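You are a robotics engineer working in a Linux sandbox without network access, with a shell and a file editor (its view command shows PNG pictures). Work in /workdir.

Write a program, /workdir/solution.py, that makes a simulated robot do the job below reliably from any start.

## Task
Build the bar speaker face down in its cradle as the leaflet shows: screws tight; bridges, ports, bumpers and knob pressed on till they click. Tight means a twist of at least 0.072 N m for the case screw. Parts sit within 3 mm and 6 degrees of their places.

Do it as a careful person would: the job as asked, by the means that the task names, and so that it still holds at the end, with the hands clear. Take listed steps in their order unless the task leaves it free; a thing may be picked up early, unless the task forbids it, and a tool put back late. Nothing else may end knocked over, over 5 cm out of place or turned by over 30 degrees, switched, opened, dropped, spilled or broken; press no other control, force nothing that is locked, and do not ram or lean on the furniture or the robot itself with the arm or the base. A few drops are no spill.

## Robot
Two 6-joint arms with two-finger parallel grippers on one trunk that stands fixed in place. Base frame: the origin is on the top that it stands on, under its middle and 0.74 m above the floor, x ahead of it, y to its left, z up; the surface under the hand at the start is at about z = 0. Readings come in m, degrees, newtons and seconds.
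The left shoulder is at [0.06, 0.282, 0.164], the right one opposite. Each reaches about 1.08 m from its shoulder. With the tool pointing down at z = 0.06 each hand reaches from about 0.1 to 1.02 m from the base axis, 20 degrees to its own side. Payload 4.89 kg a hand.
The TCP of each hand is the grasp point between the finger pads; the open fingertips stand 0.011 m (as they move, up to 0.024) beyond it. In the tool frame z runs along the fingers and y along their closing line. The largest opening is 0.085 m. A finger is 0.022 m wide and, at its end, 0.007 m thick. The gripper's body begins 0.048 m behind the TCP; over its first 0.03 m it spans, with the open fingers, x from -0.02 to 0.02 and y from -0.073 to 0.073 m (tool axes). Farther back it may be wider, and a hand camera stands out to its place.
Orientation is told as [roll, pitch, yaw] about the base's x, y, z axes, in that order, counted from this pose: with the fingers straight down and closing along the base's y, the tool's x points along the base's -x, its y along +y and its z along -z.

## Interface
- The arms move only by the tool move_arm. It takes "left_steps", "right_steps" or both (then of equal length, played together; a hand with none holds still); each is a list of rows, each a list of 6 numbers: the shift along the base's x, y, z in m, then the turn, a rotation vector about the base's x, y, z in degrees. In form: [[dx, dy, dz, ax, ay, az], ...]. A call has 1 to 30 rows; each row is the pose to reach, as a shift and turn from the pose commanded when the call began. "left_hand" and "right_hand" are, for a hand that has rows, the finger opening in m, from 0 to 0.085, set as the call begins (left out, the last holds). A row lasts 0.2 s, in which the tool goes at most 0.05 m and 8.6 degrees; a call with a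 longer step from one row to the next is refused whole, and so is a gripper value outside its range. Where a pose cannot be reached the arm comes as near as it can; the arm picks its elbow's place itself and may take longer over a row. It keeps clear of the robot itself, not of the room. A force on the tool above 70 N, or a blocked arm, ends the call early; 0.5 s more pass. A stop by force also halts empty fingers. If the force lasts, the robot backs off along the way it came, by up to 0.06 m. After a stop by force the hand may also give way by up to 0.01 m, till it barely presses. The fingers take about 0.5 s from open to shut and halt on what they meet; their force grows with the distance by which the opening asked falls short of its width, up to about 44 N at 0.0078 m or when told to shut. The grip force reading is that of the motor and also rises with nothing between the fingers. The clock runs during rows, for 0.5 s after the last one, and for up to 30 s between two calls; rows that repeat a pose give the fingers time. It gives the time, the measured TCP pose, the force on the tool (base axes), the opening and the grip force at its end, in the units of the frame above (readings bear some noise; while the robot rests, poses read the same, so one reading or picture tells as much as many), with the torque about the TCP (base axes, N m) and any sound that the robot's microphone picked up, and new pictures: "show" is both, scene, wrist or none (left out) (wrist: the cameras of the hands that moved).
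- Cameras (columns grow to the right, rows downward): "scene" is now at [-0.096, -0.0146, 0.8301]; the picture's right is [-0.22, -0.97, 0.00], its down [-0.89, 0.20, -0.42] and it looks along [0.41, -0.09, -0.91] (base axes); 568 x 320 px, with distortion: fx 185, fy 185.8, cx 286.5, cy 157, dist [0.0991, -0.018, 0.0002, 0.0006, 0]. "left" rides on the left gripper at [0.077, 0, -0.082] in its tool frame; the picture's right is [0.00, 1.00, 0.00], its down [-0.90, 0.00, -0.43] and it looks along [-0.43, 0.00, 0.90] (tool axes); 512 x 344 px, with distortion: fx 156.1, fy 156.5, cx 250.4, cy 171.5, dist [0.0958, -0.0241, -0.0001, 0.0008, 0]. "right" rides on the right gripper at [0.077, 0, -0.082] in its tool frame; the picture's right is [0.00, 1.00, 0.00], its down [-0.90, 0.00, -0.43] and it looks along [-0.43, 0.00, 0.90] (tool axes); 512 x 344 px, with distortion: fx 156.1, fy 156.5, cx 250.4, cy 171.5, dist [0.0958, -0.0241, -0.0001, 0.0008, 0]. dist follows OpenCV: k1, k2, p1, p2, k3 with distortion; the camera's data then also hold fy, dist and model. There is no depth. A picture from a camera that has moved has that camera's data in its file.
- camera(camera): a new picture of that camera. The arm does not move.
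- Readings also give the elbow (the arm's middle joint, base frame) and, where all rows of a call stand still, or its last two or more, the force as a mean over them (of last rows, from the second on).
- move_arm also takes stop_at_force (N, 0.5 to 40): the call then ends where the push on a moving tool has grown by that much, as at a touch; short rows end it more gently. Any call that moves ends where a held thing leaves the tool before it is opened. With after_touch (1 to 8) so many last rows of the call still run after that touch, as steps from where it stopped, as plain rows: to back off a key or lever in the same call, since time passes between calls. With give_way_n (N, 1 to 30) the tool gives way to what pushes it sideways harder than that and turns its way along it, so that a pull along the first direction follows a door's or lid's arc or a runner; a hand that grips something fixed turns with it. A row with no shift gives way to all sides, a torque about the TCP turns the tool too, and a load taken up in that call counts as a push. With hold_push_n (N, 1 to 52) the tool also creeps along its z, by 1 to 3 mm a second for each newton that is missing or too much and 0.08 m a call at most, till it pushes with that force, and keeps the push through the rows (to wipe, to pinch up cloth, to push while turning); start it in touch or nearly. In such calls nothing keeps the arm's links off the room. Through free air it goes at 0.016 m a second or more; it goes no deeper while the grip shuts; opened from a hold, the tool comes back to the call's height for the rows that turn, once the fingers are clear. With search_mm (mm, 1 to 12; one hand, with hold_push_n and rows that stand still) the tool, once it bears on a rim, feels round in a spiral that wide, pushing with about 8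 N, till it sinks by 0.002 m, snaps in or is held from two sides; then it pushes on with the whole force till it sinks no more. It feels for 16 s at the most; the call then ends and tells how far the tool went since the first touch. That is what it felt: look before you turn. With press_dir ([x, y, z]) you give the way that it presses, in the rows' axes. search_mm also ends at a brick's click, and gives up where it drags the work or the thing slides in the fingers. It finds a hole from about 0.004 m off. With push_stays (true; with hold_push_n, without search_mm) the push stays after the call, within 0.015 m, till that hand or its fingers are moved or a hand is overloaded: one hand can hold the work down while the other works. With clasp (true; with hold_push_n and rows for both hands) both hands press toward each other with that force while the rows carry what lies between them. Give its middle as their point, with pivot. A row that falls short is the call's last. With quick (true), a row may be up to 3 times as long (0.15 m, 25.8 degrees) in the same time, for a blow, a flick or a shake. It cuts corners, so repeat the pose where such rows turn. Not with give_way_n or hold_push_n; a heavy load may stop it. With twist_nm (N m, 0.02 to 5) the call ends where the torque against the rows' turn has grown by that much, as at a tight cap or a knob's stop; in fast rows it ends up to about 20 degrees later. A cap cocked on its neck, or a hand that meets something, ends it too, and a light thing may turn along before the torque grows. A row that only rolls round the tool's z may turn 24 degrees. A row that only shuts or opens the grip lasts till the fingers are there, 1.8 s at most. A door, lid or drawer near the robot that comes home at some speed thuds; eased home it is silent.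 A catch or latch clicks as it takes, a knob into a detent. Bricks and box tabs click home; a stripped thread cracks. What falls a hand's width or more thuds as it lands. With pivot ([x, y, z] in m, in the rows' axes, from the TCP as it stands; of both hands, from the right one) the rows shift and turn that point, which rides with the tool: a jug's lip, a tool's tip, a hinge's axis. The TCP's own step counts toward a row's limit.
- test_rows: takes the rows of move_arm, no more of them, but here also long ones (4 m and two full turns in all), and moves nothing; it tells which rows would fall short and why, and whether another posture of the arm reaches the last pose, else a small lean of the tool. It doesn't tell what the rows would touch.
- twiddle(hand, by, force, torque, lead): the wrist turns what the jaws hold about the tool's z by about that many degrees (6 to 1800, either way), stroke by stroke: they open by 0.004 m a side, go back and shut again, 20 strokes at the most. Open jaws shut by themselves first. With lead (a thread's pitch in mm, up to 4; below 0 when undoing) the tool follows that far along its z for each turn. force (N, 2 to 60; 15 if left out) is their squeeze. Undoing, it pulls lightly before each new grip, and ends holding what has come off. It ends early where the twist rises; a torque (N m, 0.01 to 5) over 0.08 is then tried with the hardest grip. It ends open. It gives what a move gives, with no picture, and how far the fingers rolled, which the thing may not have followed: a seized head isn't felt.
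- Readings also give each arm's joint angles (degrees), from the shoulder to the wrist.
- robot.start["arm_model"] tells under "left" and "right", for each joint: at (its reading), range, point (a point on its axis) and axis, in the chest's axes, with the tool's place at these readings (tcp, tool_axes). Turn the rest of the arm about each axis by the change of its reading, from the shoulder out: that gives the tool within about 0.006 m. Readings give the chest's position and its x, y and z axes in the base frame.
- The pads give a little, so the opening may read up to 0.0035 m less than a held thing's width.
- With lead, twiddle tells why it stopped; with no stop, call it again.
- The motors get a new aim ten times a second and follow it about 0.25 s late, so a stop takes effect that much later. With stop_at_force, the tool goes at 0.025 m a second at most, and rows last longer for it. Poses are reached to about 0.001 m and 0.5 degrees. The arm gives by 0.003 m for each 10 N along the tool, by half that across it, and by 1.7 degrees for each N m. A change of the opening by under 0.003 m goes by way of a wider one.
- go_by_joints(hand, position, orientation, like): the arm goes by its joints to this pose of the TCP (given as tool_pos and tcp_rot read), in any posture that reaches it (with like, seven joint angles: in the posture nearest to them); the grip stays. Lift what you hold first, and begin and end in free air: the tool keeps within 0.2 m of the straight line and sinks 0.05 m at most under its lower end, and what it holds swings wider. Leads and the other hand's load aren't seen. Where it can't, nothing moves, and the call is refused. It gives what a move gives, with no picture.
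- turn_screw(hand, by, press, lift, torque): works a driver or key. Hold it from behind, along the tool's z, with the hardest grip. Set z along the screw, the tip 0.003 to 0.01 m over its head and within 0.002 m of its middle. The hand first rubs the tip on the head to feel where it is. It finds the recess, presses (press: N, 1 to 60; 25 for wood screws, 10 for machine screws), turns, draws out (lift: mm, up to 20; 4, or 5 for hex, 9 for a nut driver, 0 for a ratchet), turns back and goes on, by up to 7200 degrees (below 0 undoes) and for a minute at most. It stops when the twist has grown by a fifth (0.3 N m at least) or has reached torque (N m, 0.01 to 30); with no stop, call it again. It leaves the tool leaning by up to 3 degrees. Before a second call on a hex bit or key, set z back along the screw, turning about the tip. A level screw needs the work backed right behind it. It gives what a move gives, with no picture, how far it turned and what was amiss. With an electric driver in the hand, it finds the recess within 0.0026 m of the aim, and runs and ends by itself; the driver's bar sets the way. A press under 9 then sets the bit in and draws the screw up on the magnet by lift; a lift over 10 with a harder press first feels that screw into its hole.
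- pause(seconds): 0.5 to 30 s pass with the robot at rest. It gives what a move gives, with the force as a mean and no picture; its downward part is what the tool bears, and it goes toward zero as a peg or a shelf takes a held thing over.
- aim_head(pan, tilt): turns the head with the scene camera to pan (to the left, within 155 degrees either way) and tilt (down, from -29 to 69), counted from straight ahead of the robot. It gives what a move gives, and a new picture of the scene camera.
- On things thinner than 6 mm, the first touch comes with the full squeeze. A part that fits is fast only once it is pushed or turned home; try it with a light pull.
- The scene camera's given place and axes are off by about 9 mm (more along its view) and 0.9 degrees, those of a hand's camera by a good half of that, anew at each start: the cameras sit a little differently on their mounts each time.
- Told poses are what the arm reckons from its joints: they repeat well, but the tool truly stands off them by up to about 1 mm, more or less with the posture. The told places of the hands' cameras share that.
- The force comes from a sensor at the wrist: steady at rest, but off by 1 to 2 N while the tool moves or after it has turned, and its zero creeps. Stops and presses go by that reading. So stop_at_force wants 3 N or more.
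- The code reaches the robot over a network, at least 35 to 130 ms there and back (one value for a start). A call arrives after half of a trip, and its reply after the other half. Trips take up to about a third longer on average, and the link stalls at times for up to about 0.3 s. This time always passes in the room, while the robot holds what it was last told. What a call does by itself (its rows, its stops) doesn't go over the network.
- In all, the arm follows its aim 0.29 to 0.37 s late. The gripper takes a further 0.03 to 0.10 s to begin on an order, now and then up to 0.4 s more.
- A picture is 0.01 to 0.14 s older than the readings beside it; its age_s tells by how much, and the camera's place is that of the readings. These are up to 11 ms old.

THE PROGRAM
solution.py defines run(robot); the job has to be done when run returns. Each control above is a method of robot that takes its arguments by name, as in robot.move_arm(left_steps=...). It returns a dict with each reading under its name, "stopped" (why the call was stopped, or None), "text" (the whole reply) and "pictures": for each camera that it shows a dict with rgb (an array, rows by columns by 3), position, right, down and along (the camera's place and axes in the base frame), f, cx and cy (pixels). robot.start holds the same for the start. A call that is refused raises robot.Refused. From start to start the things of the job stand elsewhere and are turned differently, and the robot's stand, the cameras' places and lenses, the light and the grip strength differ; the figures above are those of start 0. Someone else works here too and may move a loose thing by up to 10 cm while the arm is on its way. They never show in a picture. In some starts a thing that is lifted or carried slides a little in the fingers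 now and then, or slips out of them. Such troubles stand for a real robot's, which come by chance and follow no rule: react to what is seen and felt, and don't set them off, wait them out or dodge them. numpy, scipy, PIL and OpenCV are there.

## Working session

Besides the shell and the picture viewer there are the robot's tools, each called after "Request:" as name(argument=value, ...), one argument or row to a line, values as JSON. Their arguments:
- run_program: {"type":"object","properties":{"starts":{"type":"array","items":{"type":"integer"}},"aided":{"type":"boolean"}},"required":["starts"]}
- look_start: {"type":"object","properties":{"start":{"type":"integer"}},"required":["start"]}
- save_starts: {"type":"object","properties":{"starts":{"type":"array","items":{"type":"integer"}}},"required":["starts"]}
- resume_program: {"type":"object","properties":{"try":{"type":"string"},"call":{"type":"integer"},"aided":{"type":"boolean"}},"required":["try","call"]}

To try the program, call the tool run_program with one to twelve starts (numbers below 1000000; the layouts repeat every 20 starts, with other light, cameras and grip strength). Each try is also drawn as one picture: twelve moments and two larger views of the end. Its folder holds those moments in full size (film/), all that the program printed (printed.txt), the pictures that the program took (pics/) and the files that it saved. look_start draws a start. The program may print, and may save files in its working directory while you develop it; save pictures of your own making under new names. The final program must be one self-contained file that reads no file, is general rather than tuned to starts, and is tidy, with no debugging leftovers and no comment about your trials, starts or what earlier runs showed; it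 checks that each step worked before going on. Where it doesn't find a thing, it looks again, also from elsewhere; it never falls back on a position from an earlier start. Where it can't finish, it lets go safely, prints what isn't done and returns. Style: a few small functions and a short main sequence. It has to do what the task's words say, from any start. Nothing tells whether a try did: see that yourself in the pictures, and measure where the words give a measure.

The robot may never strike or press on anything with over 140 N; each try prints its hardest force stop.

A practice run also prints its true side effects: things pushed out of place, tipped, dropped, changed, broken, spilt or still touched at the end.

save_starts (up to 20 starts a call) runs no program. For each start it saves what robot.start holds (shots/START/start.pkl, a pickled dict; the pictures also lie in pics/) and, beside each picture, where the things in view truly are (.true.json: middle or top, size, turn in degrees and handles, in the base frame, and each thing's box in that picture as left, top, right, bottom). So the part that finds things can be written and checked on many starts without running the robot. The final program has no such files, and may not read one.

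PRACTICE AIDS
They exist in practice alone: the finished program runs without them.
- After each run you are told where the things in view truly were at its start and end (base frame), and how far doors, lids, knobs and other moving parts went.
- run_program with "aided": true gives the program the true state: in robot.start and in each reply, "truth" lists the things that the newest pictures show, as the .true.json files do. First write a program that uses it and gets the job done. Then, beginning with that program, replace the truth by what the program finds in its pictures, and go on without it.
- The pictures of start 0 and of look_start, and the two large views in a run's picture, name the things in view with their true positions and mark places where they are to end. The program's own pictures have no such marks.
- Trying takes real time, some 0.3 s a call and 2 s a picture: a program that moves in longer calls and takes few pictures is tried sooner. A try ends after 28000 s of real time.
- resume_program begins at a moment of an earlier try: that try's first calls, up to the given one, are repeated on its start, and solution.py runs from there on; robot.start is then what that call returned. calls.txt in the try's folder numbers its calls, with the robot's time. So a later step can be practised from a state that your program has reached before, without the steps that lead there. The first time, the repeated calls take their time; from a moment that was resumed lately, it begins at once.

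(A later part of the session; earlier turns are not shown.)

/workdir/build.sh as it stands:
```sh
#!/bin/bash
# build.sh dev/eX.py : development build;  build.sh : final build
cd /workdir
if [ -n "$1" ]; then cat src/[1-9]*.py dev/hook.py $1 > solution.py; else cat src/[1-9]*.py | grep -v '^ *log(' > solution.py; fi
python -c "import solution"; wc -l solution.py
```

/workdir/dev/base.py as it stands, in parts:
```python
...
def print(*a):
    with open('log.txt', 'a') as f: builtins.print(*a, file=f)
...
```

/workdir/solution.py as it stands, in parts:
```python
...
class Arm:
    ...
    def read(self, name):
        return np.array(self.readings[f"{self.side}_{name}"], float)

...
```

Request:
run_program(
  starts=[305,311,315],
)

```text
start 305: the program ran to its end; ended at 514 s after 327 calls; force stops 0; side effects: none; picture: runs/055_start305/film.png
truly, at the start (base frame, m): front housing middle [0.439, -0.038, 0.022], turned -90.0 degrees; steel mesh disc middle [0.132, 0.24, 0.003], turned -69.0 degrees; bar driver middle [0.575, 0.345, 0.012], turned 106.0 degrees; steel mesh disc middle [0.235, 0.242, 0.003], turned 115.0 degrees; bar driver middle [0.386, 0.339, 0.012], turned -46.0 degrees; blue cell pack middle [0.096, 0.044, 0.01], turned 1.0 degrees; sound board middle [0.556, 0.481, 0.024], turned 80.0 degrees; rear shell middle [0.472, -0.305, 0.019], turned 0.0 degrees; driver bridge middle [0.393, 0.229, 0.004], turned 156.0 degrees; driver bridge middle [0.515, 0.263, 0.004], turned -90.0 degrees; bass port middle [0.31, 0.428, 0.011], turned -130.0 degrees; rubber bumper middle [0.484, 0.413, 0.006], turned 154.0 degrees; ribbed knob middle [0.468, 0.333, 0.008], turned 39.0 degrees; leaflet middle [0.629, -0.03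, 0.133], turned -90.0 degrees
truly, at the end (base frame, m): front housing middle [0.29, -0.03, 0.034], turned -90.0 degrees; steel mesh disc middle [0.29, -0.142, 0.018], turned -37.0 degrees; bar driver middle [0.575, 0.345, 0.012], turned 106.0 degrees; steel mesh disc middle [0.29, 0.082, 0.018], turned -161.0 degrees; bar driver middle [0.386, 0.339, 0.012], turned -46.0 degrees; blue cell pack middle [0.096, 0.044, 0.01], turned 1.0 degrees; sound board middle [0.556, 0.481, 0.024], turned 80.0 degrees; rear shell middle [0.472, -0.305, 0.019], turned 0.0 degrees; driver bridge middle [0.393, 0.229, 0.004], turned 156.0 degrees; driver bridge middle [0.515, 0.263, 0.004], turned -90.0 degrees; bass port middle [0.31, 0.428, 0.011], turned -130.0 degrees; rubber bumper middle [0.22, 0.36, 0.006], turned -104.0 degrees; bass port middle [0.235, 0.415, 0.011], turned 45.0 degrees; rubber bumper middle [0.484, 0.413, 0.006], turned 154.0 degrees; ribbed knob middle [0.468, 0.333, 0.008], turned 39.0 degrees; medium coil middle [0.28, -0.925, 0.011], turned -90.0 degrees
The speaker is built.

start 311: the program ran to its end; ended at 540 s after 351 calls; force stops 0; side effects: none; picture: runs/055_start311/film.png
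truly, at the start (base frame, m): front housing middle [0.448, 0.007, 0.022], turned -91.0 degrees; steel mesh disc middle [0.519, 0.447, 0.003], turned 163.0 degrees; bar driver middle [0.109, 0.189, 0.012], turned 22.0 degrees; steel mesh disc middle [0.46, 0.28, 0.003], turned 101.0 degrees; bar driver middle [0.248, 0.416, 0.012], turned -89.0 degrees; blue cell pack middle [0.34, 0.389, 0.01], turned 73.0 degrees; sound board middle [0.371, 0.294, 0.024], turned 66.0 degrees; rear shell middle [0.318, -0.284, 0.019], turned 1.0 degrees; driver bridge middle [0.109, 0.311, 0.004], turned -151.0 degrees; driver bridge middle [0.552, 0.294, 0.004], turned 116.0 degrees; case screw middle [0.296, -0.174, 0.014], turned 106.0 degrees; case screw middle [0.253, -0.2, 0.01], turned 12.0 degrees; bass port middle [0.212, 0.263, 0.011], turned -116.0 degrees; rubber bumper middle [0.277, 0.268, 0.006], turned -78.0 degrees; bass port middle [0.439, 0.42, 0.011], turned -86.0 degrees; rubber bumper middle [0.252, 0.563, 0.006], turned -4.0 degrees
truly, at the end (base frame, m): front housing middle [0.29, 0.019, 0.034], turned -90.0 degrees; steel mesh disc middle [0.289, -0.092, 0.018], turned 51.0 degrees; bar driver middle [0.109, 0.189, 0.012], turned 22.0 degrees; steel mesh disc middle [0.29, 0.132, 0.018], turned 53.0 degrees; bar driver middle [0.248, 0.416, 0.012], turned -89.0 degrees; blue cell pack middle [0.34, 0.389, 0.01], turned 73.0 degrees; sound board middle [0.371, 0.294, 0.024], turned 66.0 degrees; rear shell middle [0.318, -0.284, 0.019], turned 1.0 degrees; driver bridge middle [0.109, 0.311, 0.004], turned -151.0 degrees; driver bridge middle [0.552, 0.294, 0.004], turned 116.0 degrees; case screw middle [0.414, -0.192, 0.01], turned -134.0 degrees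; bass port middle [0.212, 0.263, 0.011], turned -116.0 degrees; rubber bumper middle [0.277, 0.268, 0.006], turned -78.0 degrees; bass port middle [0.439, 0.42, 0.011], turned -86.0 degrees; rubber bumper middle [0.252, 0.563, 0.006], turned -4.0 degrees; ribbed knob middle [0.165, 0.549, 0.008], turned -58.0 degrees
The speaker is built.

start 315: the program ran to its end; ended at 489 s after 318 calls; force stops 0; side effects: none; picture: runs/055_start315/film.png
truly, at the start (base frame, m): front housing middle [0.447, -0.005, 0.022], turned -89.0 degrees; steel mesh disc middle [0.259, 0.235, 0.003], turned 89.0 degrees; bar driver middle [0.117, 0.304, 0.012], turned -123.0 degrees; steel mesh disc middle [0.22, 0.337, 0.003], turned -30.0 degrees; bar driver middle [0.502, 0.451, 0.012], turned -161.0 degrees; blue cell pack middle [0.333, 0.273, 0.01], turned 97.0 degrees; sound board middle [0.39, 0.46, 0.024], turned 120.0 degrees; rear shell middle [0.37, -0.32, 0.019], turned 0.0 degrees; driver bridge middle [0.176, 0.074, 0.004], turned -118.0 degrees; driver bridge middle [0.477, 0.234, 0.004], turned 172.0 degrees; case screw middle [0.376, -0.398, 0.01], turned 97.0 degrees; bass port middle [0.388, 0.215, 0.011], turned 7.0 degrees; rubber bumper middle [0.357, 0.378, 0.006], turned -45.0 degrees; bass port middle [0.3, 0.441, 0.011], turned -45.0 degrees; rubber bumper middle [0.426, 0.356, 0.006], turned 138.0 degrees; ribbed knob middle [0.191, 0.472, 0.008], turned -163.0 degrees
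truly, at the end (base frame, m): front housing middle [0.29, -0.031, 0.034], turned -90.0 degrees; steel mesh disc middle [0.289, 0.081, 0.018], turned 17.0 degrees; bar driver middle [0.117, 0.304, 0.012], turned -123.0 degrees; steel mesh disc middle [0.29, -0.143, 0.018], turned -39.0 degrees; bar driver middle [0.502, 0.451, 0.012], turned -161.0 degrees; blue cell pack middle [0.333, 0.273, 0.01], turned 97.0 degrees; sound board middle [0.39, 0.46, 0.024], turned 120.0 degrees; rear shell middle [0.37, -0.32, 0.019], turned 0.0 degrees; driver bridge middle [0.176, 0.074, 0.004], turned -118.0 degrees; driver bridge middle [0.477, 0.234, 0.004], turned 172.0 degrees; bass port middle [0.388, 0.215, 0.011], turned 7.0 degrees; rubber bumper middle [0.357, 0.378, 0.006], turned -45.0 degrees; bass port middle [0.3, 0.441, 0.011], turned -45.0 degrees; rubber bumper middle [0.426, 0.356, 0.006], turned 138.0 degrees; ribbed knob middle [0.191, 0.472, 0.008], turned -163.0 degrees; medium coil middle [0.28, -0.925, 0.011], turned -90.0 degrees
The speaker is built.
```

```bash
cd /workdir; for s in 305 311 315; do echo == $s; grep -E "identify|EMPTY|INJECTED|aslant|FALLEN|level|TROUBLE" runs/055_start$s/log.txt | cut -c1-170; done
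```

```text
== 305
[147 205s] identify mesh disc  [290.  83.  22.] 4 score -0.51 [285.2  87.6  16.2] tilt 0
[147 205s] EMPTY SEAT False
[159 224s] identify mesh disc  [290.  83.  22.] 4 score -0.46 [284.5  87.4  16.2] tilt 0
[171 246s] identify mesh disc  [236. 242.   3.] 4 score 0.52 [235.9 243.1   3. ] tilt 0
[195 295s] INJECTED [  5.07 -14.88   0.  ]
[195 295s] TROUBLE INJECTED
[208 311s] identify mesh disc  [290.  83.  22.] 4 score 0.71 [299.7  92.4  25.6] tilt 23
[214 330s] aslant [10.7 10.6  8.3] 23 0.21
[219 338s] level 32.3 2.9
[228 349s] FALLEN IN
[243 370s] identify mesh disc  [ 290. -141.   22.] 4 score -0.48 [ 285.3 -138.2   16.2] tilt 0
[243 370s] EMPTY SEAT False
[257 392s] identify mesh disc  [ 290. -141.   22.] 4 score -0.52 [ 285.  -138.7   16.2] tilt 0
[271 417s] identify mesh disc  [134. 239.   3.] 4 score 0.90 [131.9 240.5   3. ] tilt 0
[291 449s] INJECTED [12.76 -6.59  0.  ]
[291 449s] TROUBLE INJECTED
[305 468s] identify mesh disc  [ 290. -141.   22.] 4 score 0.83 [ 300.1 -150.6   25.2] tilt 22
[311 488s] aslant [ 10.7 -10.    8. ] 22 0.18
[315 494s] level 32.3 3.1
[324 506s] FALLEN IN
== 311
[125 176s] identify screw  [240. 182.  54.] 4 score -0.66 [236.7 169.8  40.2] tilt 142
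[138 197s] identify screw  [232. 197.  26.] 4 score -0.35 [232.4 207.7  16.1] tilt 81
[151 218s] identify screw  [ 296. -168.   18.] 4 score 0.25 [ 296.5 -172.9   22. ] tilt 0
[184 273s] identify mesh disc  [290. 132.  22.] 4 score -0.42 [284.5 136.1  16.2] tilt 0
[184 273s] EMPTY SEAT False
[204 306s] INJECTED [ 4.54 10.67  0.  ]
[204 306s] TROUBLE INJECTED
[216 321s] identify mesh disc  [290. 132.  22.] 4 score 0.70 [296.5 137.8  24.7] tilt 20
[221 337s] aslant [7.3 6.6 7.4] 20 -0.87
[225 343s] level 33.2 3.0
[234 354s] FALLEN IN
[247 372s] identify mesh disc  [290. -92.  22.] 4 score -0.51 [287.  -90.   14.3] tilt 0
[247 372s] EMPTY SEAT False
[267 406s] INJECTED [12.77 -1.25  0.  ]
[267 406s] TROUBLE INJECTED
[279 419s] identify mesh disc  [290. -92.  22.] 4 score 0.83 [295.6 -98.   23.8] tilt 19
[284 436s] aslant [ 6.6 -6.6  6.5] 19 0.05
[289 443s] level 33.2 6.1
[329 497s] identify mesh disc  [ 297. -100.   31.] 4 score 0.71 [296.9 -98.8  24.4] tilt 20
[329 497s] TROUBLE the mesh disc is not where it was
[334 514s] aslant [ 7.8 -7.5  7.1] 20 -0.41
[339 520s] level 32.4 3.0
[348 532s] FALLEN IN
== 315
[147 203s] identify mesh disc  [290.  82.  22.] 4 score -0.46 [284.2  87.4  16.2] tilt 0
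[147 203s] EMPTY SEAT False
[159 221s] identify mesh disc  [290.  82.  22.] 4 score -0.47 [284.3  87.7  16.2] tilt 0
[171 243s] identify mesh disc  [258. 235.   3.] 4 score 0.64 [258.9 234.9   3. ] tilt 0
[191 278s] INJECTED [-1.97 -3.86  0.  ]
[191 278s] TROUBLE INJECTED
[204 292s] identify mesh disc  [290.  82.  22.] 4 score 0.67 [288.   80.   23.9] tilt 17
[209 307s] aslant [-2.4 -2.6  6.5] 17 -0.56
[214 314s] level 32.8 3.3
[223 326s] FALLEN IN
[236 343s] identify mesh disc  [ 290. -142.   22.] 4 score -0.44 [ 283.8 -137.4   16.2] tilt 0
[236 343s] EMPTY SEAT False
[248 362s] identify mesh disc  [ 290. -142.   22.] 4 score -0.41 [ 283.5 -137.2   16.2] tilt 0
[257 377s] identify mesh disc  [220. 337.   3.] 3 score 0.37 [220.5 336.7   3. ] tilt 0
[281 423s] INJECTED [ -6.72 -13.23   0.  ]
[281 423s] TROUBLE INJECTED
[295 441s] identify mesh disc  [ 290. -142.   22.] 4 score 0.79 [ 299.1 -151.    25.4] tilt 23
[301 462s] aslant [10.  -9.8  8.2] 23 0.36
[306 469s] level 33.2 4.2
[315 481s] FALLEN IN
```

```bash
cd /workdir; ./build.sh; cp solution.py dev/final_v3.py; diff dev/final_v2.py solution.py; grep -nE "log\(|open\(|pickle|truth|TODO" solution.py | grep -v "np.log" ; python - <<'EOF'
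import ast,re,collections
s=open('/workdir/solution.py').read(); t=ast.parse(s)
names=set()
for n in ast.walk(t):
    if isinstance(n,(ast.FunctionDef,ast.ClassDef)): names.add(n.name)
for n in t.body:
    if isinstance(n,ast.Assign):
        for x in ast.walk(n.targets[0]):
            if isinstance(x,ast.Name): names.add(x.id)
    if isinstance(n,(ast.Import,ast.ImportFrom)):
        for a in n.names: names.add(a.asname or a.name)
print('unused',[n for n in names if len(re.findall(r'\b%s\b'%re.escape(n),s))<2])
print('longest line',max(map(len,s.split('\n'))))
EOF
```

```text
1851 solution.py
1089a1090,1092
>     def count(self, kind):
>         return sum(thing.kind is kind for thing in self.known)
> 
1302c1305
<         if sum(t.kind is SCREW for t in self.bench.known) < len(SCREW_PLACES):      # later the work may hide one
---
>         if self.bench.count(SCREW) < len(SCREW_PLACES):     # later the work may hide one
1617a1621
> MESH_SPREAD = 33.0      # the opening at which the fingers hold a mesh disc from inside
1692a1697,1712
> def lift_in(arm, mesh, target):
>     """Spreads the fingers inside the rim of a mesh disc that is caught aslant and sets it level; tells whether it is."""
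>     slope = np.degrees(np.arctan2(mesh.pose[1, 2], mesh.pose[0, 2]))
>     yaw = arm.heading(target) + wrap(slope - arm.heading(target), 180)
>     aslant, level = (frame(*apply(pose, MESH_FLOOR), 0, tilt(pose), slope) @ frame(z=fingertip(0), yaw=yaw - slope)
>                      for pose in (mesh.pose, target))
>     arm.move(raised(aslant, HOVER), MESH_SPREAD - 16)
>     arm.feel_down(raised(aslant, -4), 10)
>     arm.grip(MESH_SPREAD)
>     arm.follow([raised(arm.pose, 4), raised(arm.pose, 8)])
>     arm.move(raised(level, 15), step=4)
>     arm.feel_down(raised(level, 3), 10)
>     arm.grip(0)
>     return all(abs(arm.feel(apply(turned(frame(*target[:3, 3]), slope), (x, 0, MESH_FLOOR[2])))) < SEATED for x in (-8, 8))
> 
> 
1694c1714
<     """Whether a part that has slipped lies well in a seat out of which the fingers could not take it."""
---
>     """Whether a part that has slipped at a seat, where the fingers cannot get round it, goes in from there."""
1695a1716,1719
>     if seat.kind is MESH and worker.bench.count(MESH) < len(DRIVER_PLACES):     # in the dim housing it shows only from close by
>         place = raised(target, 8)[:3, 3]
>         worker.bench.identify(MESH, place, worker.views_of(place, CLOSELY))
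>     reach, steepest = {MESH: (20, 35), SCREW: (3, 15)}.get(seat.kind, (0, 0))
1697c1721
<         if seat.early and thing.kind is seat.kind and apart(thing.pose, target) < 3 and tilt(thing.pose) < 15:
---
>         if thing.kind is seat.kind and apart(thing.pose, target) < reach and tilt(thing.pose) < steepest:
1699c1723,1724
<             if abs(press_home(worker.arm, seat, target, worker.arm.clicks)) < SEATED:
---
>             arm = worker.arm
>             if lift_in(arm, thing, target) if seat.kind is MESH else abs(press_home(arm, seat, target, arm.clicks)) < SEATED:
unused ['run']
longest line 142
```

```bash
cd /workdir; sed -n 1,40p solution.py; cat src/40_arm.py
```

```text
"""Builds the bar speaker in its cradle, in the order of the leaflet.

Lengths are in mm, angles in degrees, and poses are 4 x 4 matrices in the base frame.
"""
import itertools
import re
from collections import namedtuple
from dataclasses import dataclass, replace
from functools import cache, cached_property

import cv2
import numpy as np
from numpy.lib.stride_tricks import sliding_window_view
from scipy.ndimage import binary_opening, gaussian_filter1d
from scipy.spatial import cKDTree
from scipy.spatial.distance import cdist
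from scipy.spatial.transform import Rotation

cv2.setNumThreads(1)


class Trouble(Exception):
    """A step did not work out."""


# ---------------------------------------------------------------- geometry

def frame(x=0.0, y=0.0, z=0.0, roll=0.0, pitch=0.0, yaw=0.0):
    pose = np.eye(4)
    pose[:3, :3] = Rotation.from_euler("xyz", [roll, pitch, yaw], degrees=True).as_matrix()
    pose[:3, 3] = x, y, z
    return pose


def angles(pose):
    """Roll, pitch and yaw."""
    return np.degrees([np.arctan2(pose[2, 1], pose[2, 2]), -np.arcsin(np.clip(pose[2, 0], -1, 1)),
                       np.arctan2(pose[1, 0], pose[0, 0])])


# ---------------------------------------------------------------- arms
# The hand's frame has its origin at the TCP, z up the fingers, y along their closing line and the camera at -x.

TRAVEL = 125.0          # height of the TCP at which hand and load clear all but the leaflet
HIGH = 330.0            # at which they clear that too
LOW = 100.0             # and down to which an empty hand may go
CAMERA = frame(-77, 0, 82, 154.5, 0, 90)
WRIST = np.array([0.0, 0.0, 242.0])
SHOULDER_OFFSET = 134.0
NEAREST, FARTHEST = 258.0, 880.0    # of the wrist from the arm's own axis
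TWIST_LIMIT = 165.0
DOWN = [0, 0, -1]


def hand_solids(gap):
    return gripper_solids(gap) + [Solid(-65, 0, 66, 115, 70, 46), Solid(0, 0, 78, 140, 106), Solid(0, 0, 140, 200, 106)]


@cache
def hand_points(gap):
    points = skeleton(hand_solids(gap))
    return np.vstack([points[points[:, 2] < 20], points[points[:, 2] > 20][::3]])


def reaches_under(hand):
    """Whether the hand leans in under a collar or the ledge of the robot's stand."""
    return tilt(hand) > 40 and distance(COLLARS + [LEDGE._replace(bottom=0)], hand[:3, 3]) < 45


def above(hand, height):
    """Straight up from a pose of the hand, or from under something back along the fingers."""
    return hand @ frame(z=1.5 * height) if reaches_under(hand) else raised(hand, height)


class Arm:
    """One arm with its gripper and camera; both arms share one dict of the newest readings."""

    def __init__(self, robot, side, readings):
        self.robot, self.side, self.readings = robot, side, readings
        self.sign = 1 if side == "left" else -1
        self.axis = np.array([60.0, self.sign * 420.0])
        self.hub, self.parked = frame(*self.around(350, 0), 200), frame(*self.around(450, 100), 300, yaw=self.sign * 100)
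        self.parked_limbs = self.limbs(self.parked)[:5]
        self.mount, self.offset = CAMERA, np.zeros(3)
        self.clicks = self.knocks = 0

    def read(self, name):
        return np.array(self.readings[f"{self.side}_{name}"], float)

    @property
    def pose(self):
        return frame(*self.read("tool_pos") * 1000 + self.offset, *self.read("tcp_rot"))

    @property
    def gap(self):
        return float(self.read("finger_gap")) * 1000

    def around(self, radius, bearing):
        """A place seen from the arm's own axis; the bearing counts from straight ahead outward."""
        return self.axis + radius * np.array([np.cos(np.radians(bearing)), self.sign * np.sin(np.radians(bearing))])

    def span(self, pose):
        return apply(pose, WRIST)[:2] - self.axis

    def heading(self, pose):
        x, y = self.span(pose)
        return np.degrees(np.arctan2(y, x) + self.sign * np.arcsin(min(1, SHOULDER_OFFSET / np.hypot(x, y))))

    def twist(self, pose):
        """About how far the last joint is turned at this pose."""
        return wrap(angles(pose)[2] - self.heading(pose))

    def in_range(self, pose):
        return NEAREST <= np.linalg.norm(self.span(pose)) <= FARTHEST and abs(self.twist(pose)) < TWIST_LIMIT - 10

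    def limbs(self, pose):
        """Balls (x, y, z, radius) along each link of the arm, from its foot to its wrist."""
        foot = frame(*self.axis, yaw=self.heading(pose)) @ np.diag([1, -self.sign, 1, 1])
        hand = inverse(foot) @ pose
        wrist = apply(hand, WRIST)
        x, _, z = wrist - 100 * unit(np.cross((0, 1, 0), hand[:3, 2]))
        reach = np.hypot(x, z - 164)
        rise = np.arctan2(z - 164, x) + np.arccos(min(1, (425 ** 2 + reach ** 2 - 392 ** 2) / (2 * 425 * reach)))
        elbow = [(425 * np.cos(rise), y, 164 + 425 * np.sin(rise)) for y in (138, 7)]
        joints = apply(foot, [(0, 0, 0), (0, 0, 164), (0, 155, 164), *elbow, (x, 0, z), (x, SHOULDER_OFFSET, z), wrist])
        joints = np.c_[joints, (76, 86, 76, 55, 50, 48, 45, 45)]
        return np.linspace(joints[:-1], joints[1:], 9, axis=1)

    def rows(self, poses):
        now = self.pose
        turns = Rotation.from_matrix([p[:3, :3] @ now[:3, :3].T for p in poses]).as_rotvec(degrees=True)
        for before, turn in zip(turns, turns[1:]):
            if np.linalg.norm(turn - before) > 180:
                turn -= 360 * unit(turn)
        return np.c_[[(p[:3, 3] - now[:3, 3]) / 1000 for p in poses], turns].tolist()

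    def play(self, poses, gap=None, **options):
        """One call of move_arm through these poses."""
        if gap is not None:
            options[f"{self.side}_hand"] = float(np.clip(gap, 0, 85)) / 1000
        try:
            reply = self.robot.move_arm(**{f"{self.side}_steps": self.rows(poses)}, **options)
        except self.robot.Refused as refusal:
            raise Trouble(f"a move was refused: {refusal}") from refusal
        self.readings.update(reply)
        self.clicks += len(re.findall("snap|click", "".join(re.findall("heard:.*", reply["text"]))))
        return reply

    def way(self, start, end, step=44.0):
        """Poses from start to end that keep off the arm's own axis and within the last joint's range."""
        a, b = (np.r_[p[:3, 3], angles(p)[:2], self.heading(p) + self.twist(p)] for p in (start, end))
        nearest = min(NEAREST + 15, *(np.linalg.norm(self.span(p)) for p in (start, end)))
        turn = np.hypot(np.linalg.norm(b[3:5] - a[3:5]), abs(b[5] - a[5]) + abs(b[3] - a[3]))
        count = int(max(np.linalg.norm(b[:3] - a[:3]) / step, turn / 8.0)) + 1
        while True:
            poses = [frame(*values) for values in np.linspace(a, b, count + 1)]
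            for pose in poses:
                span = self.span(pose)
                pose[:2, 3] += unit(span) * max(0, nearest - np.linalg.norm(span))
            if np.linalg.norm(np.diff([p[:3, 3] for p in poses], axis=0), axis=1).max() < 48:
                return poses[1:]
            count += 1

    def can_follow(self, route, then):
        route = [pose for pose in route[:-1] if apart(pose, self.pose) > 1] + route[-1:]
        stride = len(route) // (30 - len(then)) + 1
        tests = (self.rows(route[-1 - first::-stride][::-1] + list(then)) for first in range(stride))
        return all("fall short" not in self.robot.test_rows(**{f"{self.side}_steps": rows})["text"] for rows in tests)

    def follow(self, poses, gap=None, rest=0):
        poses = poses + poses[-1:] * rest
        for first in range(0, len(poses), 29):
            reply = self.play(poses[max(0, first - 1):first + 29], gap)
            self.knocks += bool(reply["stopped"]) and "left the tool" not in reply["stopped"]
            if reply["stopped"] or "out of reach" in reply["text"]:
                raise Trouble(f"the {self.side} arm stopped: {reply['stopped'] or 'out of reach'}")

    def move(self, pose, gap=None, step=44.0, rest=0):
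        self.follow(self.way(self.pose, pose, step), gap, rest)

    def feel_down(self, pose, slowly, step=2.0):
        """Goes down to the pose or until it meets something, the last stretch slowly; tells how far above it ended."""
        for goal, length, force in ((above(pose, slowly), 4.5, 6), (pose, step, 4)):
            if goal is pose or self.pose[2, 3] > goal[2, 3] + 2:
                self.play(self.way(self.pose, goal, length)[:30], stop_at_force=force)
        return self.pose[2, 3] - pose[2, 3]

    def feel(self, point):
        """Shuts the fingers and feels for the top of something at this point; tells how much higher it is."""
        pose = frame(*point, yaw=angles(self.pose)[2]) @ frame(z=fingertip(0))
        self.move(at_height(pose, max(self.pose[2, 3], pose[2, 3] + 15)))
        self.grip(0)
        return self.feel_down(raised(pose, -4), 10) - 4

    def grip(self, gap):
        self.play([self.pose] * 2, gap)

    def press(self, force, **options):
        """Pushes down where the hand stands."""
        self.play([self.pose] * 4, hold_push_n=force, press_dir=DOWN, **options)

    def look(self):
        picture = self.robot.camera(camera=self.side)["pictures"][self.side]
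        return View(picture, self.mount, self.pose, self.gap)


def camera_at(x, y, z, yaw, pitch=0.0):
    """The hand's pose that puts its camera at this place."""
    return frame(x, y, z, 0, pitch, yaw) @ frame(*-CAMERA[:3, 3])
```

Request:
run_program(
  starts=[290,291,292,293,294,295,296,297,298,299],
)

```text
start 290: the program ran to its end; ended at 1479 s after 841 calls; force stops 0; side effects: none; picture: runs/056_start290/film.png
truly, at the start (base frame, m): front housing middle [0.418, 0.013, 0.022], turned -92.0 degrees; steel mesh disc middle [0.211, 0.286, 0.003], turned -96.0 degrees; bar driver middle [0.571, 0.361, 0.012], turned -122.0 degrees; steel mesh disc middle [0.225, 0.528, 0.003], turned -68.0 degrees; bar driver middle [0.131, 0.078, 0.012], turned 51.0 degrees; blue cell pack middle [0.443, 0.227, 0.01], turned -9.0 degrees; sound board middle [0.526, 0.513, 0.024], turned -113.0 degrees; rear shell middle [0.413, -0.285, 0.019], turned 3.0 degrees; driver bridge middle [0.471, 0.351, 0.004], turned -87.0 degrees; driver bridge middle [0.425, 0.318, 0.004], turned -96.0 degrees; case screw middle [0.207, -0.302, 0.01], turned -179.0 degrees; bass port middle [0.323, 0.472, 0.011], turned -74.0 degrees; rubber bumper middle [0.06, 0.315, 0.006], turned -147.0 degrees; bass port middle [0.337, 0.256, 0.011], turned 85.0 degrees; rubber bumper middle [0.279, 0.308, 0.006], turned -150.0 degrees; ribbed knob middle [0.367, 0.352, 0.008], turned 36.0 degrees
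truly, at the end (base frame, m): front housing middle [0.291, 0.02, 0.034], turned -90.0 degrees; sound board middle [0.29, -0.019, 0.045], turned -90.0 degrees; rear shell middle [0.291, 0.019, 0.055], turned -90.0 degrees; case screw middle [0.326, 0.18, 0.052], turned 66.0 degrees; case screw middle [0.255, -0.141, 0.052], turned 14.0 degrees; bass port middle [0.315, -0.059, 0.055], turned -113.0 degrees; rubber bumper middle [0.29, -0.103, 0.064], turned -8.0 degrees; bass port middle [0.316, 0.097, 0.055], turned 88.0 degrees; rubber bumper middle [0.291, 0.141, 0.064], turned -171.0 degrees; ribbed knob middle [0.278, -0.029, 0.067], turned -25.0 degrees; medium coil middle [0.28, -0.875, 0.011], turned -90.0 degrees; large coil middle [0.28, -0.95, 0.014], turned -90.0 degrees
A screw is down and withstands 0.18 N m.
A screw is down and withstands 0.18 N m.
A screw is down and withstands 0.11 N m.
A screw is down and withstands 0.18 N m.
The speaker is built.

start 291: the program ran to its end; ended at 1694 s after 923 calls; force stops 0; side effects: none; picture: runs/056_start291/film.png
truly, at the start (base frame, m): front housing middle [0.448, 0.007, 0.022], turned -91.0 degrees; steel mesh disc middle [0.519, 0.447, 0.003], turned 163.0 degrees; bar driver middle [0.109, 0.189, 0.012], turned 22.0 degrees; steel mesh disc middle [0.46, 0.28, 0.003], turned 101.0 degrees; bar driver middle [0.248, 0.416, 0.012], turned -89.0 degrees; blue cell pack middle [0.34, 0.389, 0.01], turned 73.0 degrees; sound board middle [0.371, 0.294, 0.024], turned 66.0 degrees; rear shell middle [0.318, -0.284, 0.019], turned 1.0 degrees; driver bridge middle [0.109, 0.311, 0.004], turned -151.0 degrees; driver bridge middle [0.552, 0.294, 0.004], turned 116.0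 degrees; case screw middle [0.414, -0.192, 0.01], turned -134.0 degrees; case screw middle [0.296, -0.174, 0.014], turned 106.0 degrees; case screw middle [0.253, -0.2, 0.01], turned 12.0 degrees; bass port middle [0.212, 0.263, 0.011], turned -116.0 degrees; rubber bumper middle [0.277, 0.268, 0.006], turned -78.0 degrees; bass port middle [0.439, 0.42, 0.011], turned -86.0 degrees
truly, at the end (base frame, m): front housing middle [0.29, 0.02, 0.034], turned -90.0 degrees; sound board middle [0.291, -0.017, 0.045], turned -90.0 degrees; rear shell middle [0.291, 0.021, 0.055], turned -90.0 degrees; case screw middle [0.256, -0.14, 0.052], turned 169.0 degrees; case screw middle [0.325, 0.181, 0.052], turned 144.0 degrees; bass port middle [0.316, -0.057, 0.055], turned 170.0 degrees; rubber bumper middle [0.29, 0.143, 0.064], turned -118.0 degrees; bass port middle [0.316, 0.099, 0.055], turned -100.0 degrees; rubber bumper middle [0.292, -0.101, 0.064], turned -110.0 degrees; ribbed knob middle [0.279, -0.027, 0.067], turned 1.0 degrees; medium coil middle [0.28, -0.875, 0.011], turned -90.0 degrees; large coil middle [0.28, -0.95, 0.014], turned -90.0 degrees
A screw is down and withstands 0.14 N m.
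A screw is down and withstands 0.18 N m.
A screw is down and withstands 0.18 N m.
A screw is down and withstands 0.10 N m.
The speaker is built.

start 292: the program ran to its end; ended at 1663 s after 984 calls; force stops 0; side effects: none; picture: runs/056_start292/film.png
truly, at the start (base frame, m): front housing middle [0.42, 0.124, 0.022], turned -92.0 degrees; steel mesh disc middle [0.184, 0.355, 0.003], turned 33.0 degrees; bar driver middle [0.668, 0.501, 0.012], turned -57.0 degrees; steel mesh disc middle [0.059, 0.185, 0.003], turned 13.0 degrees; bar driver middle [0.267, 0.444, 0.012], turned -6.0 degrees; blue cell pack middle [0.189, 0.583, 0.01], turned -40.0 degrees; sound board middle [0.302, 0.598, 0.024], turned 107.0 degrees; rear shell middle [0.403, -0.166, 0.019], turned 1.0 degrees; driver bridge middle [0.463, 0.452, 0.004], turned -138.0 degrees; driver bridge middle [0.596, 0.4, 0.004], turned 113.0 degrees; case screw middle [0.244, -0.081, 0.01], turned -153.0 degrees; bass port middle [0.382, 0.34, 0.011], turned 102.0 degrees; rubber bumper middle [0.501, 0.367, 0.006], turned 155.0 degrees; bass port middle [0.35, 0.533, 0.011], turned 71.0 degrees; rubber bumper middle [0.434, 0.64, 0.006], turned -126.0 degrees; leaflet middle [0.601, 0.113, 0.133], turned -90.0 degrees
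truly, at the end (base frame, m): front housing middle [0.29, 0.119, 0.034], turned -90.0 degrees; sound board middle [0.291, 0.081, 0.045], turned -90.0 degrees; rear shell middle [0.291, 0.119, 0.055], turned -90.0 degrees; case screw middle [0.256, -0.041, 0.052], turned 76.0 degrees; case screw middle [0.325, 0.279, 0.052], turned 139.0 degrees; bass port middle [0.315, 0.197, 0.055], turned 88.0 degrees; rubber bumper middle [0.29, 0.241, 0.064], turned 60.0 degrees; bass port middle [0.316, 0.041, 0.055], turned 22.0 degrees; rubber bumper middle [0.291, -0.003, 0.064], turned 148.0 degrees; ribbed knob middle [0.279, 0.071, 0.067], turned 12.0 degrees; large coil middle [0.28, -0.85, 0.014], turned -90.0 degrees; medium coil middle [0.28, -0.775, 0.011], turned -90.0 degrees
A screw is down and withstands 0.10 N m.
A screw is down and withstands 0.18 N m.
A screw is down and withstands 0.12 N m.
A screw is down and withstands 0.12 N m.
The speaker is built.

start 293: the program ran to its end; ended at 1566 s after 896 calls; force stops 0; side effects: none; picture: runs/056_start293/film.png
truly, at the start (base frame, m): front housing middle [0.44, -0.03, 0.022], turned -90.0 degrees; steel mesh disc middle [0.378, 0.229, 0.003], turned 87.0 degrees; bar driver middle [0.273, 0.226, 0.012], turned -125.0 degrees; steel mesh disc middle [0.23, 0.479, 0.003], turned 24.0 degrees; bar driver middle [0.128, 0.276, 0.012], turned -100.0 degrees; blue cell pack middle [0.41, 0.446, 0.01], turned -28.0 degrees; sound board middle [0.387, 0.343, 0.024], turned 158.0 degrees; rear shell middle [0.439, -0.326, 0.019], turned 4.0 degrees; driver bridge middle [0.456, 0.247, 0.004], turned -97.0 degrees; driver bridge middle [0.635, 0.357, 0.004], turned -155.0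 degrees; case screw middle [0.352, -0.532, 0.01], turned 173.0 degrees; case screw middle [0.39, -0.247, 0.01], turned 47.0 degrees; bass port middle [0.065, 0.087, 0.011], turned -43.0 degrees; rubber bumper middle [0.576, 0.229, 0.006], turned -107.0 degrees; bass port middle [0.253, 0.371, 0.011], turned 173.0 degrees; rubber bumper middle [0.543, 0.297, 0.006], turned 124.0 degrees
truly, at the end (base frame, m): front housing middle [0.29, -0.03, 0.034], turned -90.0 degrees; sound board middle [0.29, -0.069, 0.045], turned -90.0 degrees; rear shell middle [0.29, -0.031, 0.055], turned -91.0 degrees; case screw middle [0.254, -0.19, 0.052], turned 42.0 degrees; case screw middle [0.326, 0.13, 0.052], turned -1.0 degrees; case screw middle [0.256, 0.13, 0.052], turned 63.0 degrees; bass port middle [0.316, 0.047, 0.055], turned 49.0 degrees; rubber bumper middle [0.292, 0.091, 0.064], turned -58.0 degrees; bass port middle [0.315, -0.109, 0.055], turned -144.0 degrees; rubber bumper middle [0.289, -0.153, 0.064], turned 74.0 degrees; ribbed knob middle [0.278, -0.079, 0.067], turned -142.0 degrees; medium coil middle [0.28, -0.925, 0.011], turned -90.0 degrees; large coil middle [0.28, -1.0, 0.014], turned -90.0 degrees
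A screw is down and withstands 0.18 N m.
A screw is down and withstands 0.18 N m.
A screw is down and withstands 0.18 N m.
A screw is down and withstands 0.18 N m.
The speaker is built.

start 294: the program ran to its end; ended at 1525 s after 883 calls; force stops 0; side effects: none; picture: runs/056_start294/film.png
truly, at the start (base frame, m): front housing middle [0.422, 0.15, 0.022], turned -89.0 degrees; steel mesh disc middle [0.122, 0.597, 0.003], turned -164.0 degrees; bar driver middle [0.191, 0.484, 0.012], turned -36.0 degrees; steel mesh disc middle [0.151, 0.171, 0.003], turned 31.0 degrees; bar driver middle [0.25, 0.396, 0.012], turned 2.0 degrees; blue cell pack middle [0.274, 0.521, 0.01], turned -100.0 degrees; sound board middle [0.395, 0.569, 0.024], turned -176.0 degrees; rear shell middle [0.399, -0.193, 0.019], turned 0.0 degrees; driver bridge middle [0.344, 0.382, 0.004], turned 23.0 degrees; driver bridge middle [0.561, 0.399, 0.004], turned 28.0 degrees; case screw middle [0.364, -0.385, 0.01], turned 166.0 degrees; bass port middle [0.157, 0.322, 0.011], turned 1.0 degrees; rubber bumper middle [0.51, 0.623, 0.006], turned 38.0 degrees; bass port middle [0.441, 0.463, 0.011], turned -72.0 degrees; rubber bumper middle [0.454, 0.408, 0.006], turned 51.0 degrees; ribbed knob middle [0.339, 0.668, 0.008], turned 29.0 degrees
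truly, at the end (base frame, m): front housing middle [0.291, 0.121, 0.034], turned -90.0 degrees; sound board middle [0.291, 0.082, 0.045], turned -90.0 degrees; rear shell middle [0.291, 0.121, 0.055], turned -90.0 degrees; case screw middle [0.326, 0.281, 0.052], turned -93.0 degrees; case screw middle [0.256, -0.04, 0.052], turned 78.0 degrees; bass port middle [0.316, 0.199, 0.055], turned 159.0 degrees; rubber bumper middle [0.291, 0.243, 0.064], turned 2.0 degrees; bass port middle [0.316, 0.043, 0.055], turned -94.0 degrees; rubber bumper middle [0.291, -0.001, 0.064], turned -8.0 degrees; ribbed knob middle [0.279, 0.072, 0.067], turned -87.0 degrees; large coil middle [0.28, -0.85, 0.014], turned -90.0 degrees; medium coil middle [0.28, -0.775, 0.011], turned -90.0 degrees
A screw is down and withstands 0.12 N m.
A screw is down and withstands 0.18 N m.
A screw is down and withstands 0.18 N m.
A screw is down and withstands 0.18 N m.
The speaker is built.

start 295: the program ran to its end; ended at 1429 s after 809 calls; force stops 0; side effects: none; picture: runs/056_start295/film.png
truly, at the start (base frame, m): front housing middle [0.447, -0.005, 0.022], turned -89.0 degrees; steel mesh disc middle [0.259, 0.235, 0.003], turned 89.0 degrees; bar driver middle [0.117, 0.304, 0.012], turned -123.0 degrees; bar driver middle [0.502, 0.451, 0.012], turned -161.0 degrees; blue cell pack middle [0.333, 0.273, 0.01], turned 97.0 degrees; sound board middle [0.39, 0.46, 0.024], turned 120.0 degrees; rear shell middle [0.37, -0.32, 0.019], turned 0.0 degrees; driver bridge middle [0.176, 0.074, 0.004], turned -118.0 degrees; driver bridge middle [0.477, 0.234, 0.004], turned 172.0 degrees; case screw middle [0.376, -0.398, 0.01], turned 97.0 degrees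; bass port middle [0.388, 0.215, 0.011], turned 7.0 degrees; rubber bumper middle [0.357, 0.378, 0.006], turned -45.0 degrees; bass port middle [0.3, 0.441, 0.011], turned -45.0 degrees; rubber bumper middle [0.426, 0.356, 0.006], turned 138.0 degrees; leaflet middle [0.613, -0.047, 0.133], turned -92.0 degrees
truly, at the end (base frame, m): front housing middle [0.291, -0.031, 0.034], turned -90.0 degrees; sound board middle [0.291, -0.07, 0.045], turned -90.0 degrees; rear shell middle [0.291, -0.032, 0.055], turned -90.0 degrees; case screw middle [0.326, 0.129, 0.052], turned 82.0 degrees; case screw middle [0.255, -0.191, 0.052], turned 33.0 degrees; bass port middle [0.317, 0.046, 0.055], turned 28.0 degrees; rubber bumper middle [0.291, -0.154, 0.064], turned -104.0 degrees; bass port middle [0.316, -0.11, 0.055], turned -75.0 degrees; rubber bumper middle [0.292, 0.09, 0.064], turned 82.0 degrees; ribbed knob middle [0.279, -0.08, 0.067], turned -129.0 degrees; medium coil middle [0.28, -0.925, 0.011], turned -90.0 degrees; large coil middle [0.28, -1.0, 0.014], turned -90.0 degrees
A screw is down and withstands 0.18 N m.
A screw is down and withstands 0.18 N m.
A screw is down and withstands 0.18 N m.
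A screw is down and withstands 0.18 N m.
The speaker is built.

start 296: the program ran to its end; ended at 1735 s after 1003 calls; force stops 0; side effects: none; picture: runs/056_start296/film.png
truly, at the start (base frame, m): front housing middle [0.444, 0.004, 0.022], turned -88.0 degrees; steel mesh disc middle [0.252, 0.521, 0.003], turned 172.0 degrees; bar driver middle [0.288, 0.44, 0.012], turned -1.0 degrees; steel mesh disc middle [-0.004, 0.164, 0.003], turned 10.0 degrees; bar driver middle [0.232, 0.318, 0.012], turned 3.0 degrees; blue cell pack middle [0.433, 0.431, 0.01], turned -67.0 degrees; sound board middle [0.095, 0.141, 0.024], turned 112.0 degrees; rear shell middle [0.399, -0.275, 0.019], turned -1.0 degrees; driver bridge middle [0.612, 0.322, 0.004], turned -39.0 degrees; driver bridge middle [0.499, 0.338, 0.004], turned 13.0 degrees; case screw middle [0.389, -0.512, 0.01], turned 104.0 degrees; bass port middle [0.219, 0.415, 0.011], turned -126.0 degrees; bass port middle [0.013, 0.296, 0.011], turned -98.0 degrees; rubber bumper middle [0.356, 0.292, 0.006], turned 113.0 degrees; ribbed knob middle [0.43, 0.525, 0.008], turned -101.0 degrees; leaflet middle [0.615, 0.023, 0.133], turned -90.0 degrees
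truly, at the end (base frame, m): front housing middle [0.29, 0.02, 0.034], turned -90.0 degrees; sound board middle [0.291, -0.019, 0.045], turned -90.0 degrees; rear shell middle [0.29, 0.019, 0.055], turned -90.0 degrees; case screw middle [0.255, -0.141, 0.052], turned -1.0 degrees; case screw middle [0.325, 0.18, 0.052], turned -174.0 degrees; bass port middle [0.315, 0.097, 0.055], turned 59.0 degrees; rubber bumper middle [0.289, 0.141, 0.064], turned 14.0 degrees; bass port middle [0.315, -0.059, 0.055], turned 124.0 degrees; rubber bumper middle [0.29, -0.103, 0.064], turned 66.0 degrees; ribbed knob middle [0.279, -0.029, 0.067], turned 178.0 degrees; medium coil middle [0.28, -0.875, 0.011], turned -90.0 degrees; large coil middle [0.28, -0.95, 0.014], turned -90.0 degrees
A screw is down and withstands 0.12 N m.
A screw is down and withstands 0.18 N m.
A screw is down and withstands 0.18 N m.
A screw is down and withstands 0.11 N m.
The speaker is built.

start 297: the program ran to its end; ended at 1629 s after 976 calls; force stops 0; side effects: none; picture: runs/056_start297/film.png
truly, at the start (base frame, m): front housing middle [0.443, 0.029, 0.022], turned -92.0 degrees; steel mesh disc middle [0.088, 0.101, 0.003], turned 142.0 degrees; bar driver middle [0.388, 0.267, 0.012], turned -84.0 degrees; steel mesh disc middle [0.19, 0.428, 0.003], turned 163.0 degrees; bar driver middle [0.417, 0.346, 0.012], turned -180.0 degrees; blue cell pack middle [0.137, 0.299, 0.01], turned 6.0 degrees; sound board middle [0.352, 0.427, 0.024], turned -24.0 degrees; rear shell middle [0.399, -0.277, 0.019], turned -2.0 degrees; driver bridge middle [0.506, 0.275, 0.004], turned 26.0 degrees; driver bridge middle [0.542, 0.401, 0.004], turned 88.0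 degrees; case screw middle [0.377, -0.186, 0.01], turned -21.0 degrees; bass port middle [0.151, 0.503, 0.011], turned -159.0 degrees; rubber bumper middle [0.172, 0.142, 0.006], turned -170.0 degrees; bass port middle [0.266, 0.443, 0.011], turned 174.0 degrees; rubber bumper middle [0.633, 0.265, 0.006], turned -2.0 degrees; ribbed knob middle [0.471, 0.453, 0.008], turned -73.0 degrees
truly, at the end (base frame, m): front housing middle [0.291, 0.021, 0.034], turned -90.0 degrees; sound board middle [0.291, -0.017, 0.045], turned -89.0 degrees; rear shell middle [0.292, 0.021, 0.055], turned -90.0 degrees; case screw middle [0.326, 0.181, 0.052], turned 75.0 degrees; case screw middle [0.256, -0.139, 0.052], turned 16.0 degrees; bass port middle [0.316, 0.099, 0.055], turned -97.0 degrees; rubber bumper middle [0.291, 0.143, 0.064], turned -169.0 degrees; bass port middle [0.317, -0.057, 0.055], turned 178.0 degrees; rubber bumper middle [0.292, -0.101, 0.064], turned 52.0 degrees; ribbed knob middle [0.279, -0.027, 0.067], turned -136.0 degrees; medium coil middle [0.28, -0.875, 0.011], turned -90.0 degrees; large coil middle [0.28, -0.95, 0.014], turned -90.0 degrees
A screw is down and withstands 0.18 N m.
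A screw is down and withstands 0.14 N m.
A screw is down and withstands 0.18 N m.
A screw is down and withstands 0.14 N m.
The speaker is built.

start 298: the program ran to its end; ended at 1693 s after 930 calls; force stops 0; side effects: none; picture: runs/056_start298/film.png
truly, at the start (base frame, m): front housing middle [0.436, -0.088, 0.022], turned -91.0 degrees; steel mesh disc middle [0.094, 0.149, 0.003], turned 112.0 degrees; bar driver middle [0.15, 0.016, 0.012], turned 10.0 degrees; steel mesh disc middle [0.109, 0.237, 0.003], turned -89.0 degrees; bar driver middle [0.221, 0.417, 0.012], turned -136.0 degrees; blue cell pack middle [0.389, 0.389, 0.01], turned -107.0 degrees; sound board middle [0.41, 0.251, 0.024], turned -72.0 degrees; rear shell middle [0.369, -0.374, 0.019], turned 7.0 degrees; driver bridge middle [0.314, 0.223, 0.004], turned -60.0 degrees; driver bridge middle [0.567, 0.252, 0.004], turned -22.0 degrees; rubber bumper middle [0.292, 0.301, 0.006], turned 60.0 degrees; bass port middle [0.652, 0.243, 0.011], turned 32.0 degrees; rubber bumper middle [0.476, 0.221, 0.006], turned 50.0 degrees; ribbed knob middle [0.424, 0.153, 0.008], turned -76.0 degrees; leaflet middle [0.618, -0.052, 0.133], turned -88.0 degrees
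truly, at the end (base frame, m): front housing middle [0.29, -0.081, 0.034], turned -90.0 degrees; sound board middle [0.29, -0.12, 0.045], turned -90.0 degrees; rear shell middle [0.29, -0.082, 0.055], turned -90.0 degrees; case screw middle [0.254, -0.241, 0.052], turned -74.0 degrees; case screw middle [0.326, 0.079, 0.052], turned -81.0 degrees; bass port middle [0.315, -0.004, 0.055], turned -77.0 degrees; rubber bumper middle [0.291, 0.04, 0.064], turned 16.0 degrees; bass port middle [0.315, -0.16, 0.055], turned 32.0 degrees; rubber bumper middle [0.289, -0.204, 0.064], turned 9.0 degrees; ribbed knob middle [0.278, -0.129, 0.067], turned -106.0 degrees; medium coil middle [0.28, -0.975, 0.011], turned -90.0 degrees
A screw is down and withstands 0.09 N m.
A screw is down and withstands 0.15 N m.
A screw is down and withstands 0.18 N m.
A screw is down and withstands 0.18 N m.
The speaker is built.

start 299: the program ran to its end; ended at 1738 s after 1064 calls; force stops 0; side effects: none; picture: runs/056_start299/film.png
truly, at the start (base frame, m): front housing middle [0.427, 0.061, 0.022], turned -88.0 degrees; steel mesh disc middle [0.424, 0.549, 0.003], turned 151.0 degrees; bar driver middle [0.191, 0.482, 0.012], turned -152.0 degrees; steel mesh disc middle [0.239, 0.374, 0.003], turned 95.0 degrees; bar driver middle [0.123, 0.114, 0.012], turned -93.0 degrees; blue cell pack middle [0.407, 0.292, 0.01], turned -93.0 degrees; sound board middle [0.153, 0.283, 0.024], turned 133.0 degrees; rear shell middle [0.371, -0.296, 0.019], turned 0.0 degrees; driver bridge middle [0.577, 0.359, 0.004], turned 174.0 degrees; driver bridge middle [0.531, 0.424, 0.004], turned 153.0 degrees; case screw middle [0.198, -0.151, 0.01], turned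 -140.0 degrees; bass port middle [0.504, 0.283, 0.011], turned -140.0 degrees; rubber bumper middle [0.045, 0.31, 0.006], turned 49.0 degrees; bass port middle [0.29, 0.44, 0.011], turned -17.0 degrees; rubber bumper middle [0.293, 0.492, 0.006], turned 103.0 degrees; ribbed knob middle [0.414, 0.436, 0.008], turned -151.0 degrees
truly, at the end (base frame, m): front housing middle [0.29, 0.021, 0.034], turned -90.0 degrees; sound board middle [0.291, -0.017, 0.045], turned -90.0 degrees; rear shell middle [0.291, 0.021, 0.055], turned -90.0 degrees; case screw middle [0.254, -0.139, 0.052], turned -60.0 degrees; case screw middle [0.326, 0.181, 0.052], turned 103.0 degrees; bass port middle [0.316, 0.098, 0.055], turned -107.0 degrees; rubber bumper middle [0.29, -0.101, 0.064], turned -132.0 degrees; bass port middle [0.316, -0.058, 0.055], turned -21.0 degrees; rubber bumper middle [0.291, 0.143, 0.064], turned 77.0 degrees; ribbed knob middle [0.279, -0.027, 0.067], turned 139.0 degrees; medium coil middle [0.28, -0.875, 0.011], turned -90.0 degrees; large coil middle [0.28, -0.95, 0.014], turned -90.0 degrees
A screw is down and withstands 0.11 N m.
A screw is down and withstands 0.18 N m.
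A screw is down and withstands 0.18 N m.
A screw is down and withstands 0.18 N m.
The speaker is built.
```

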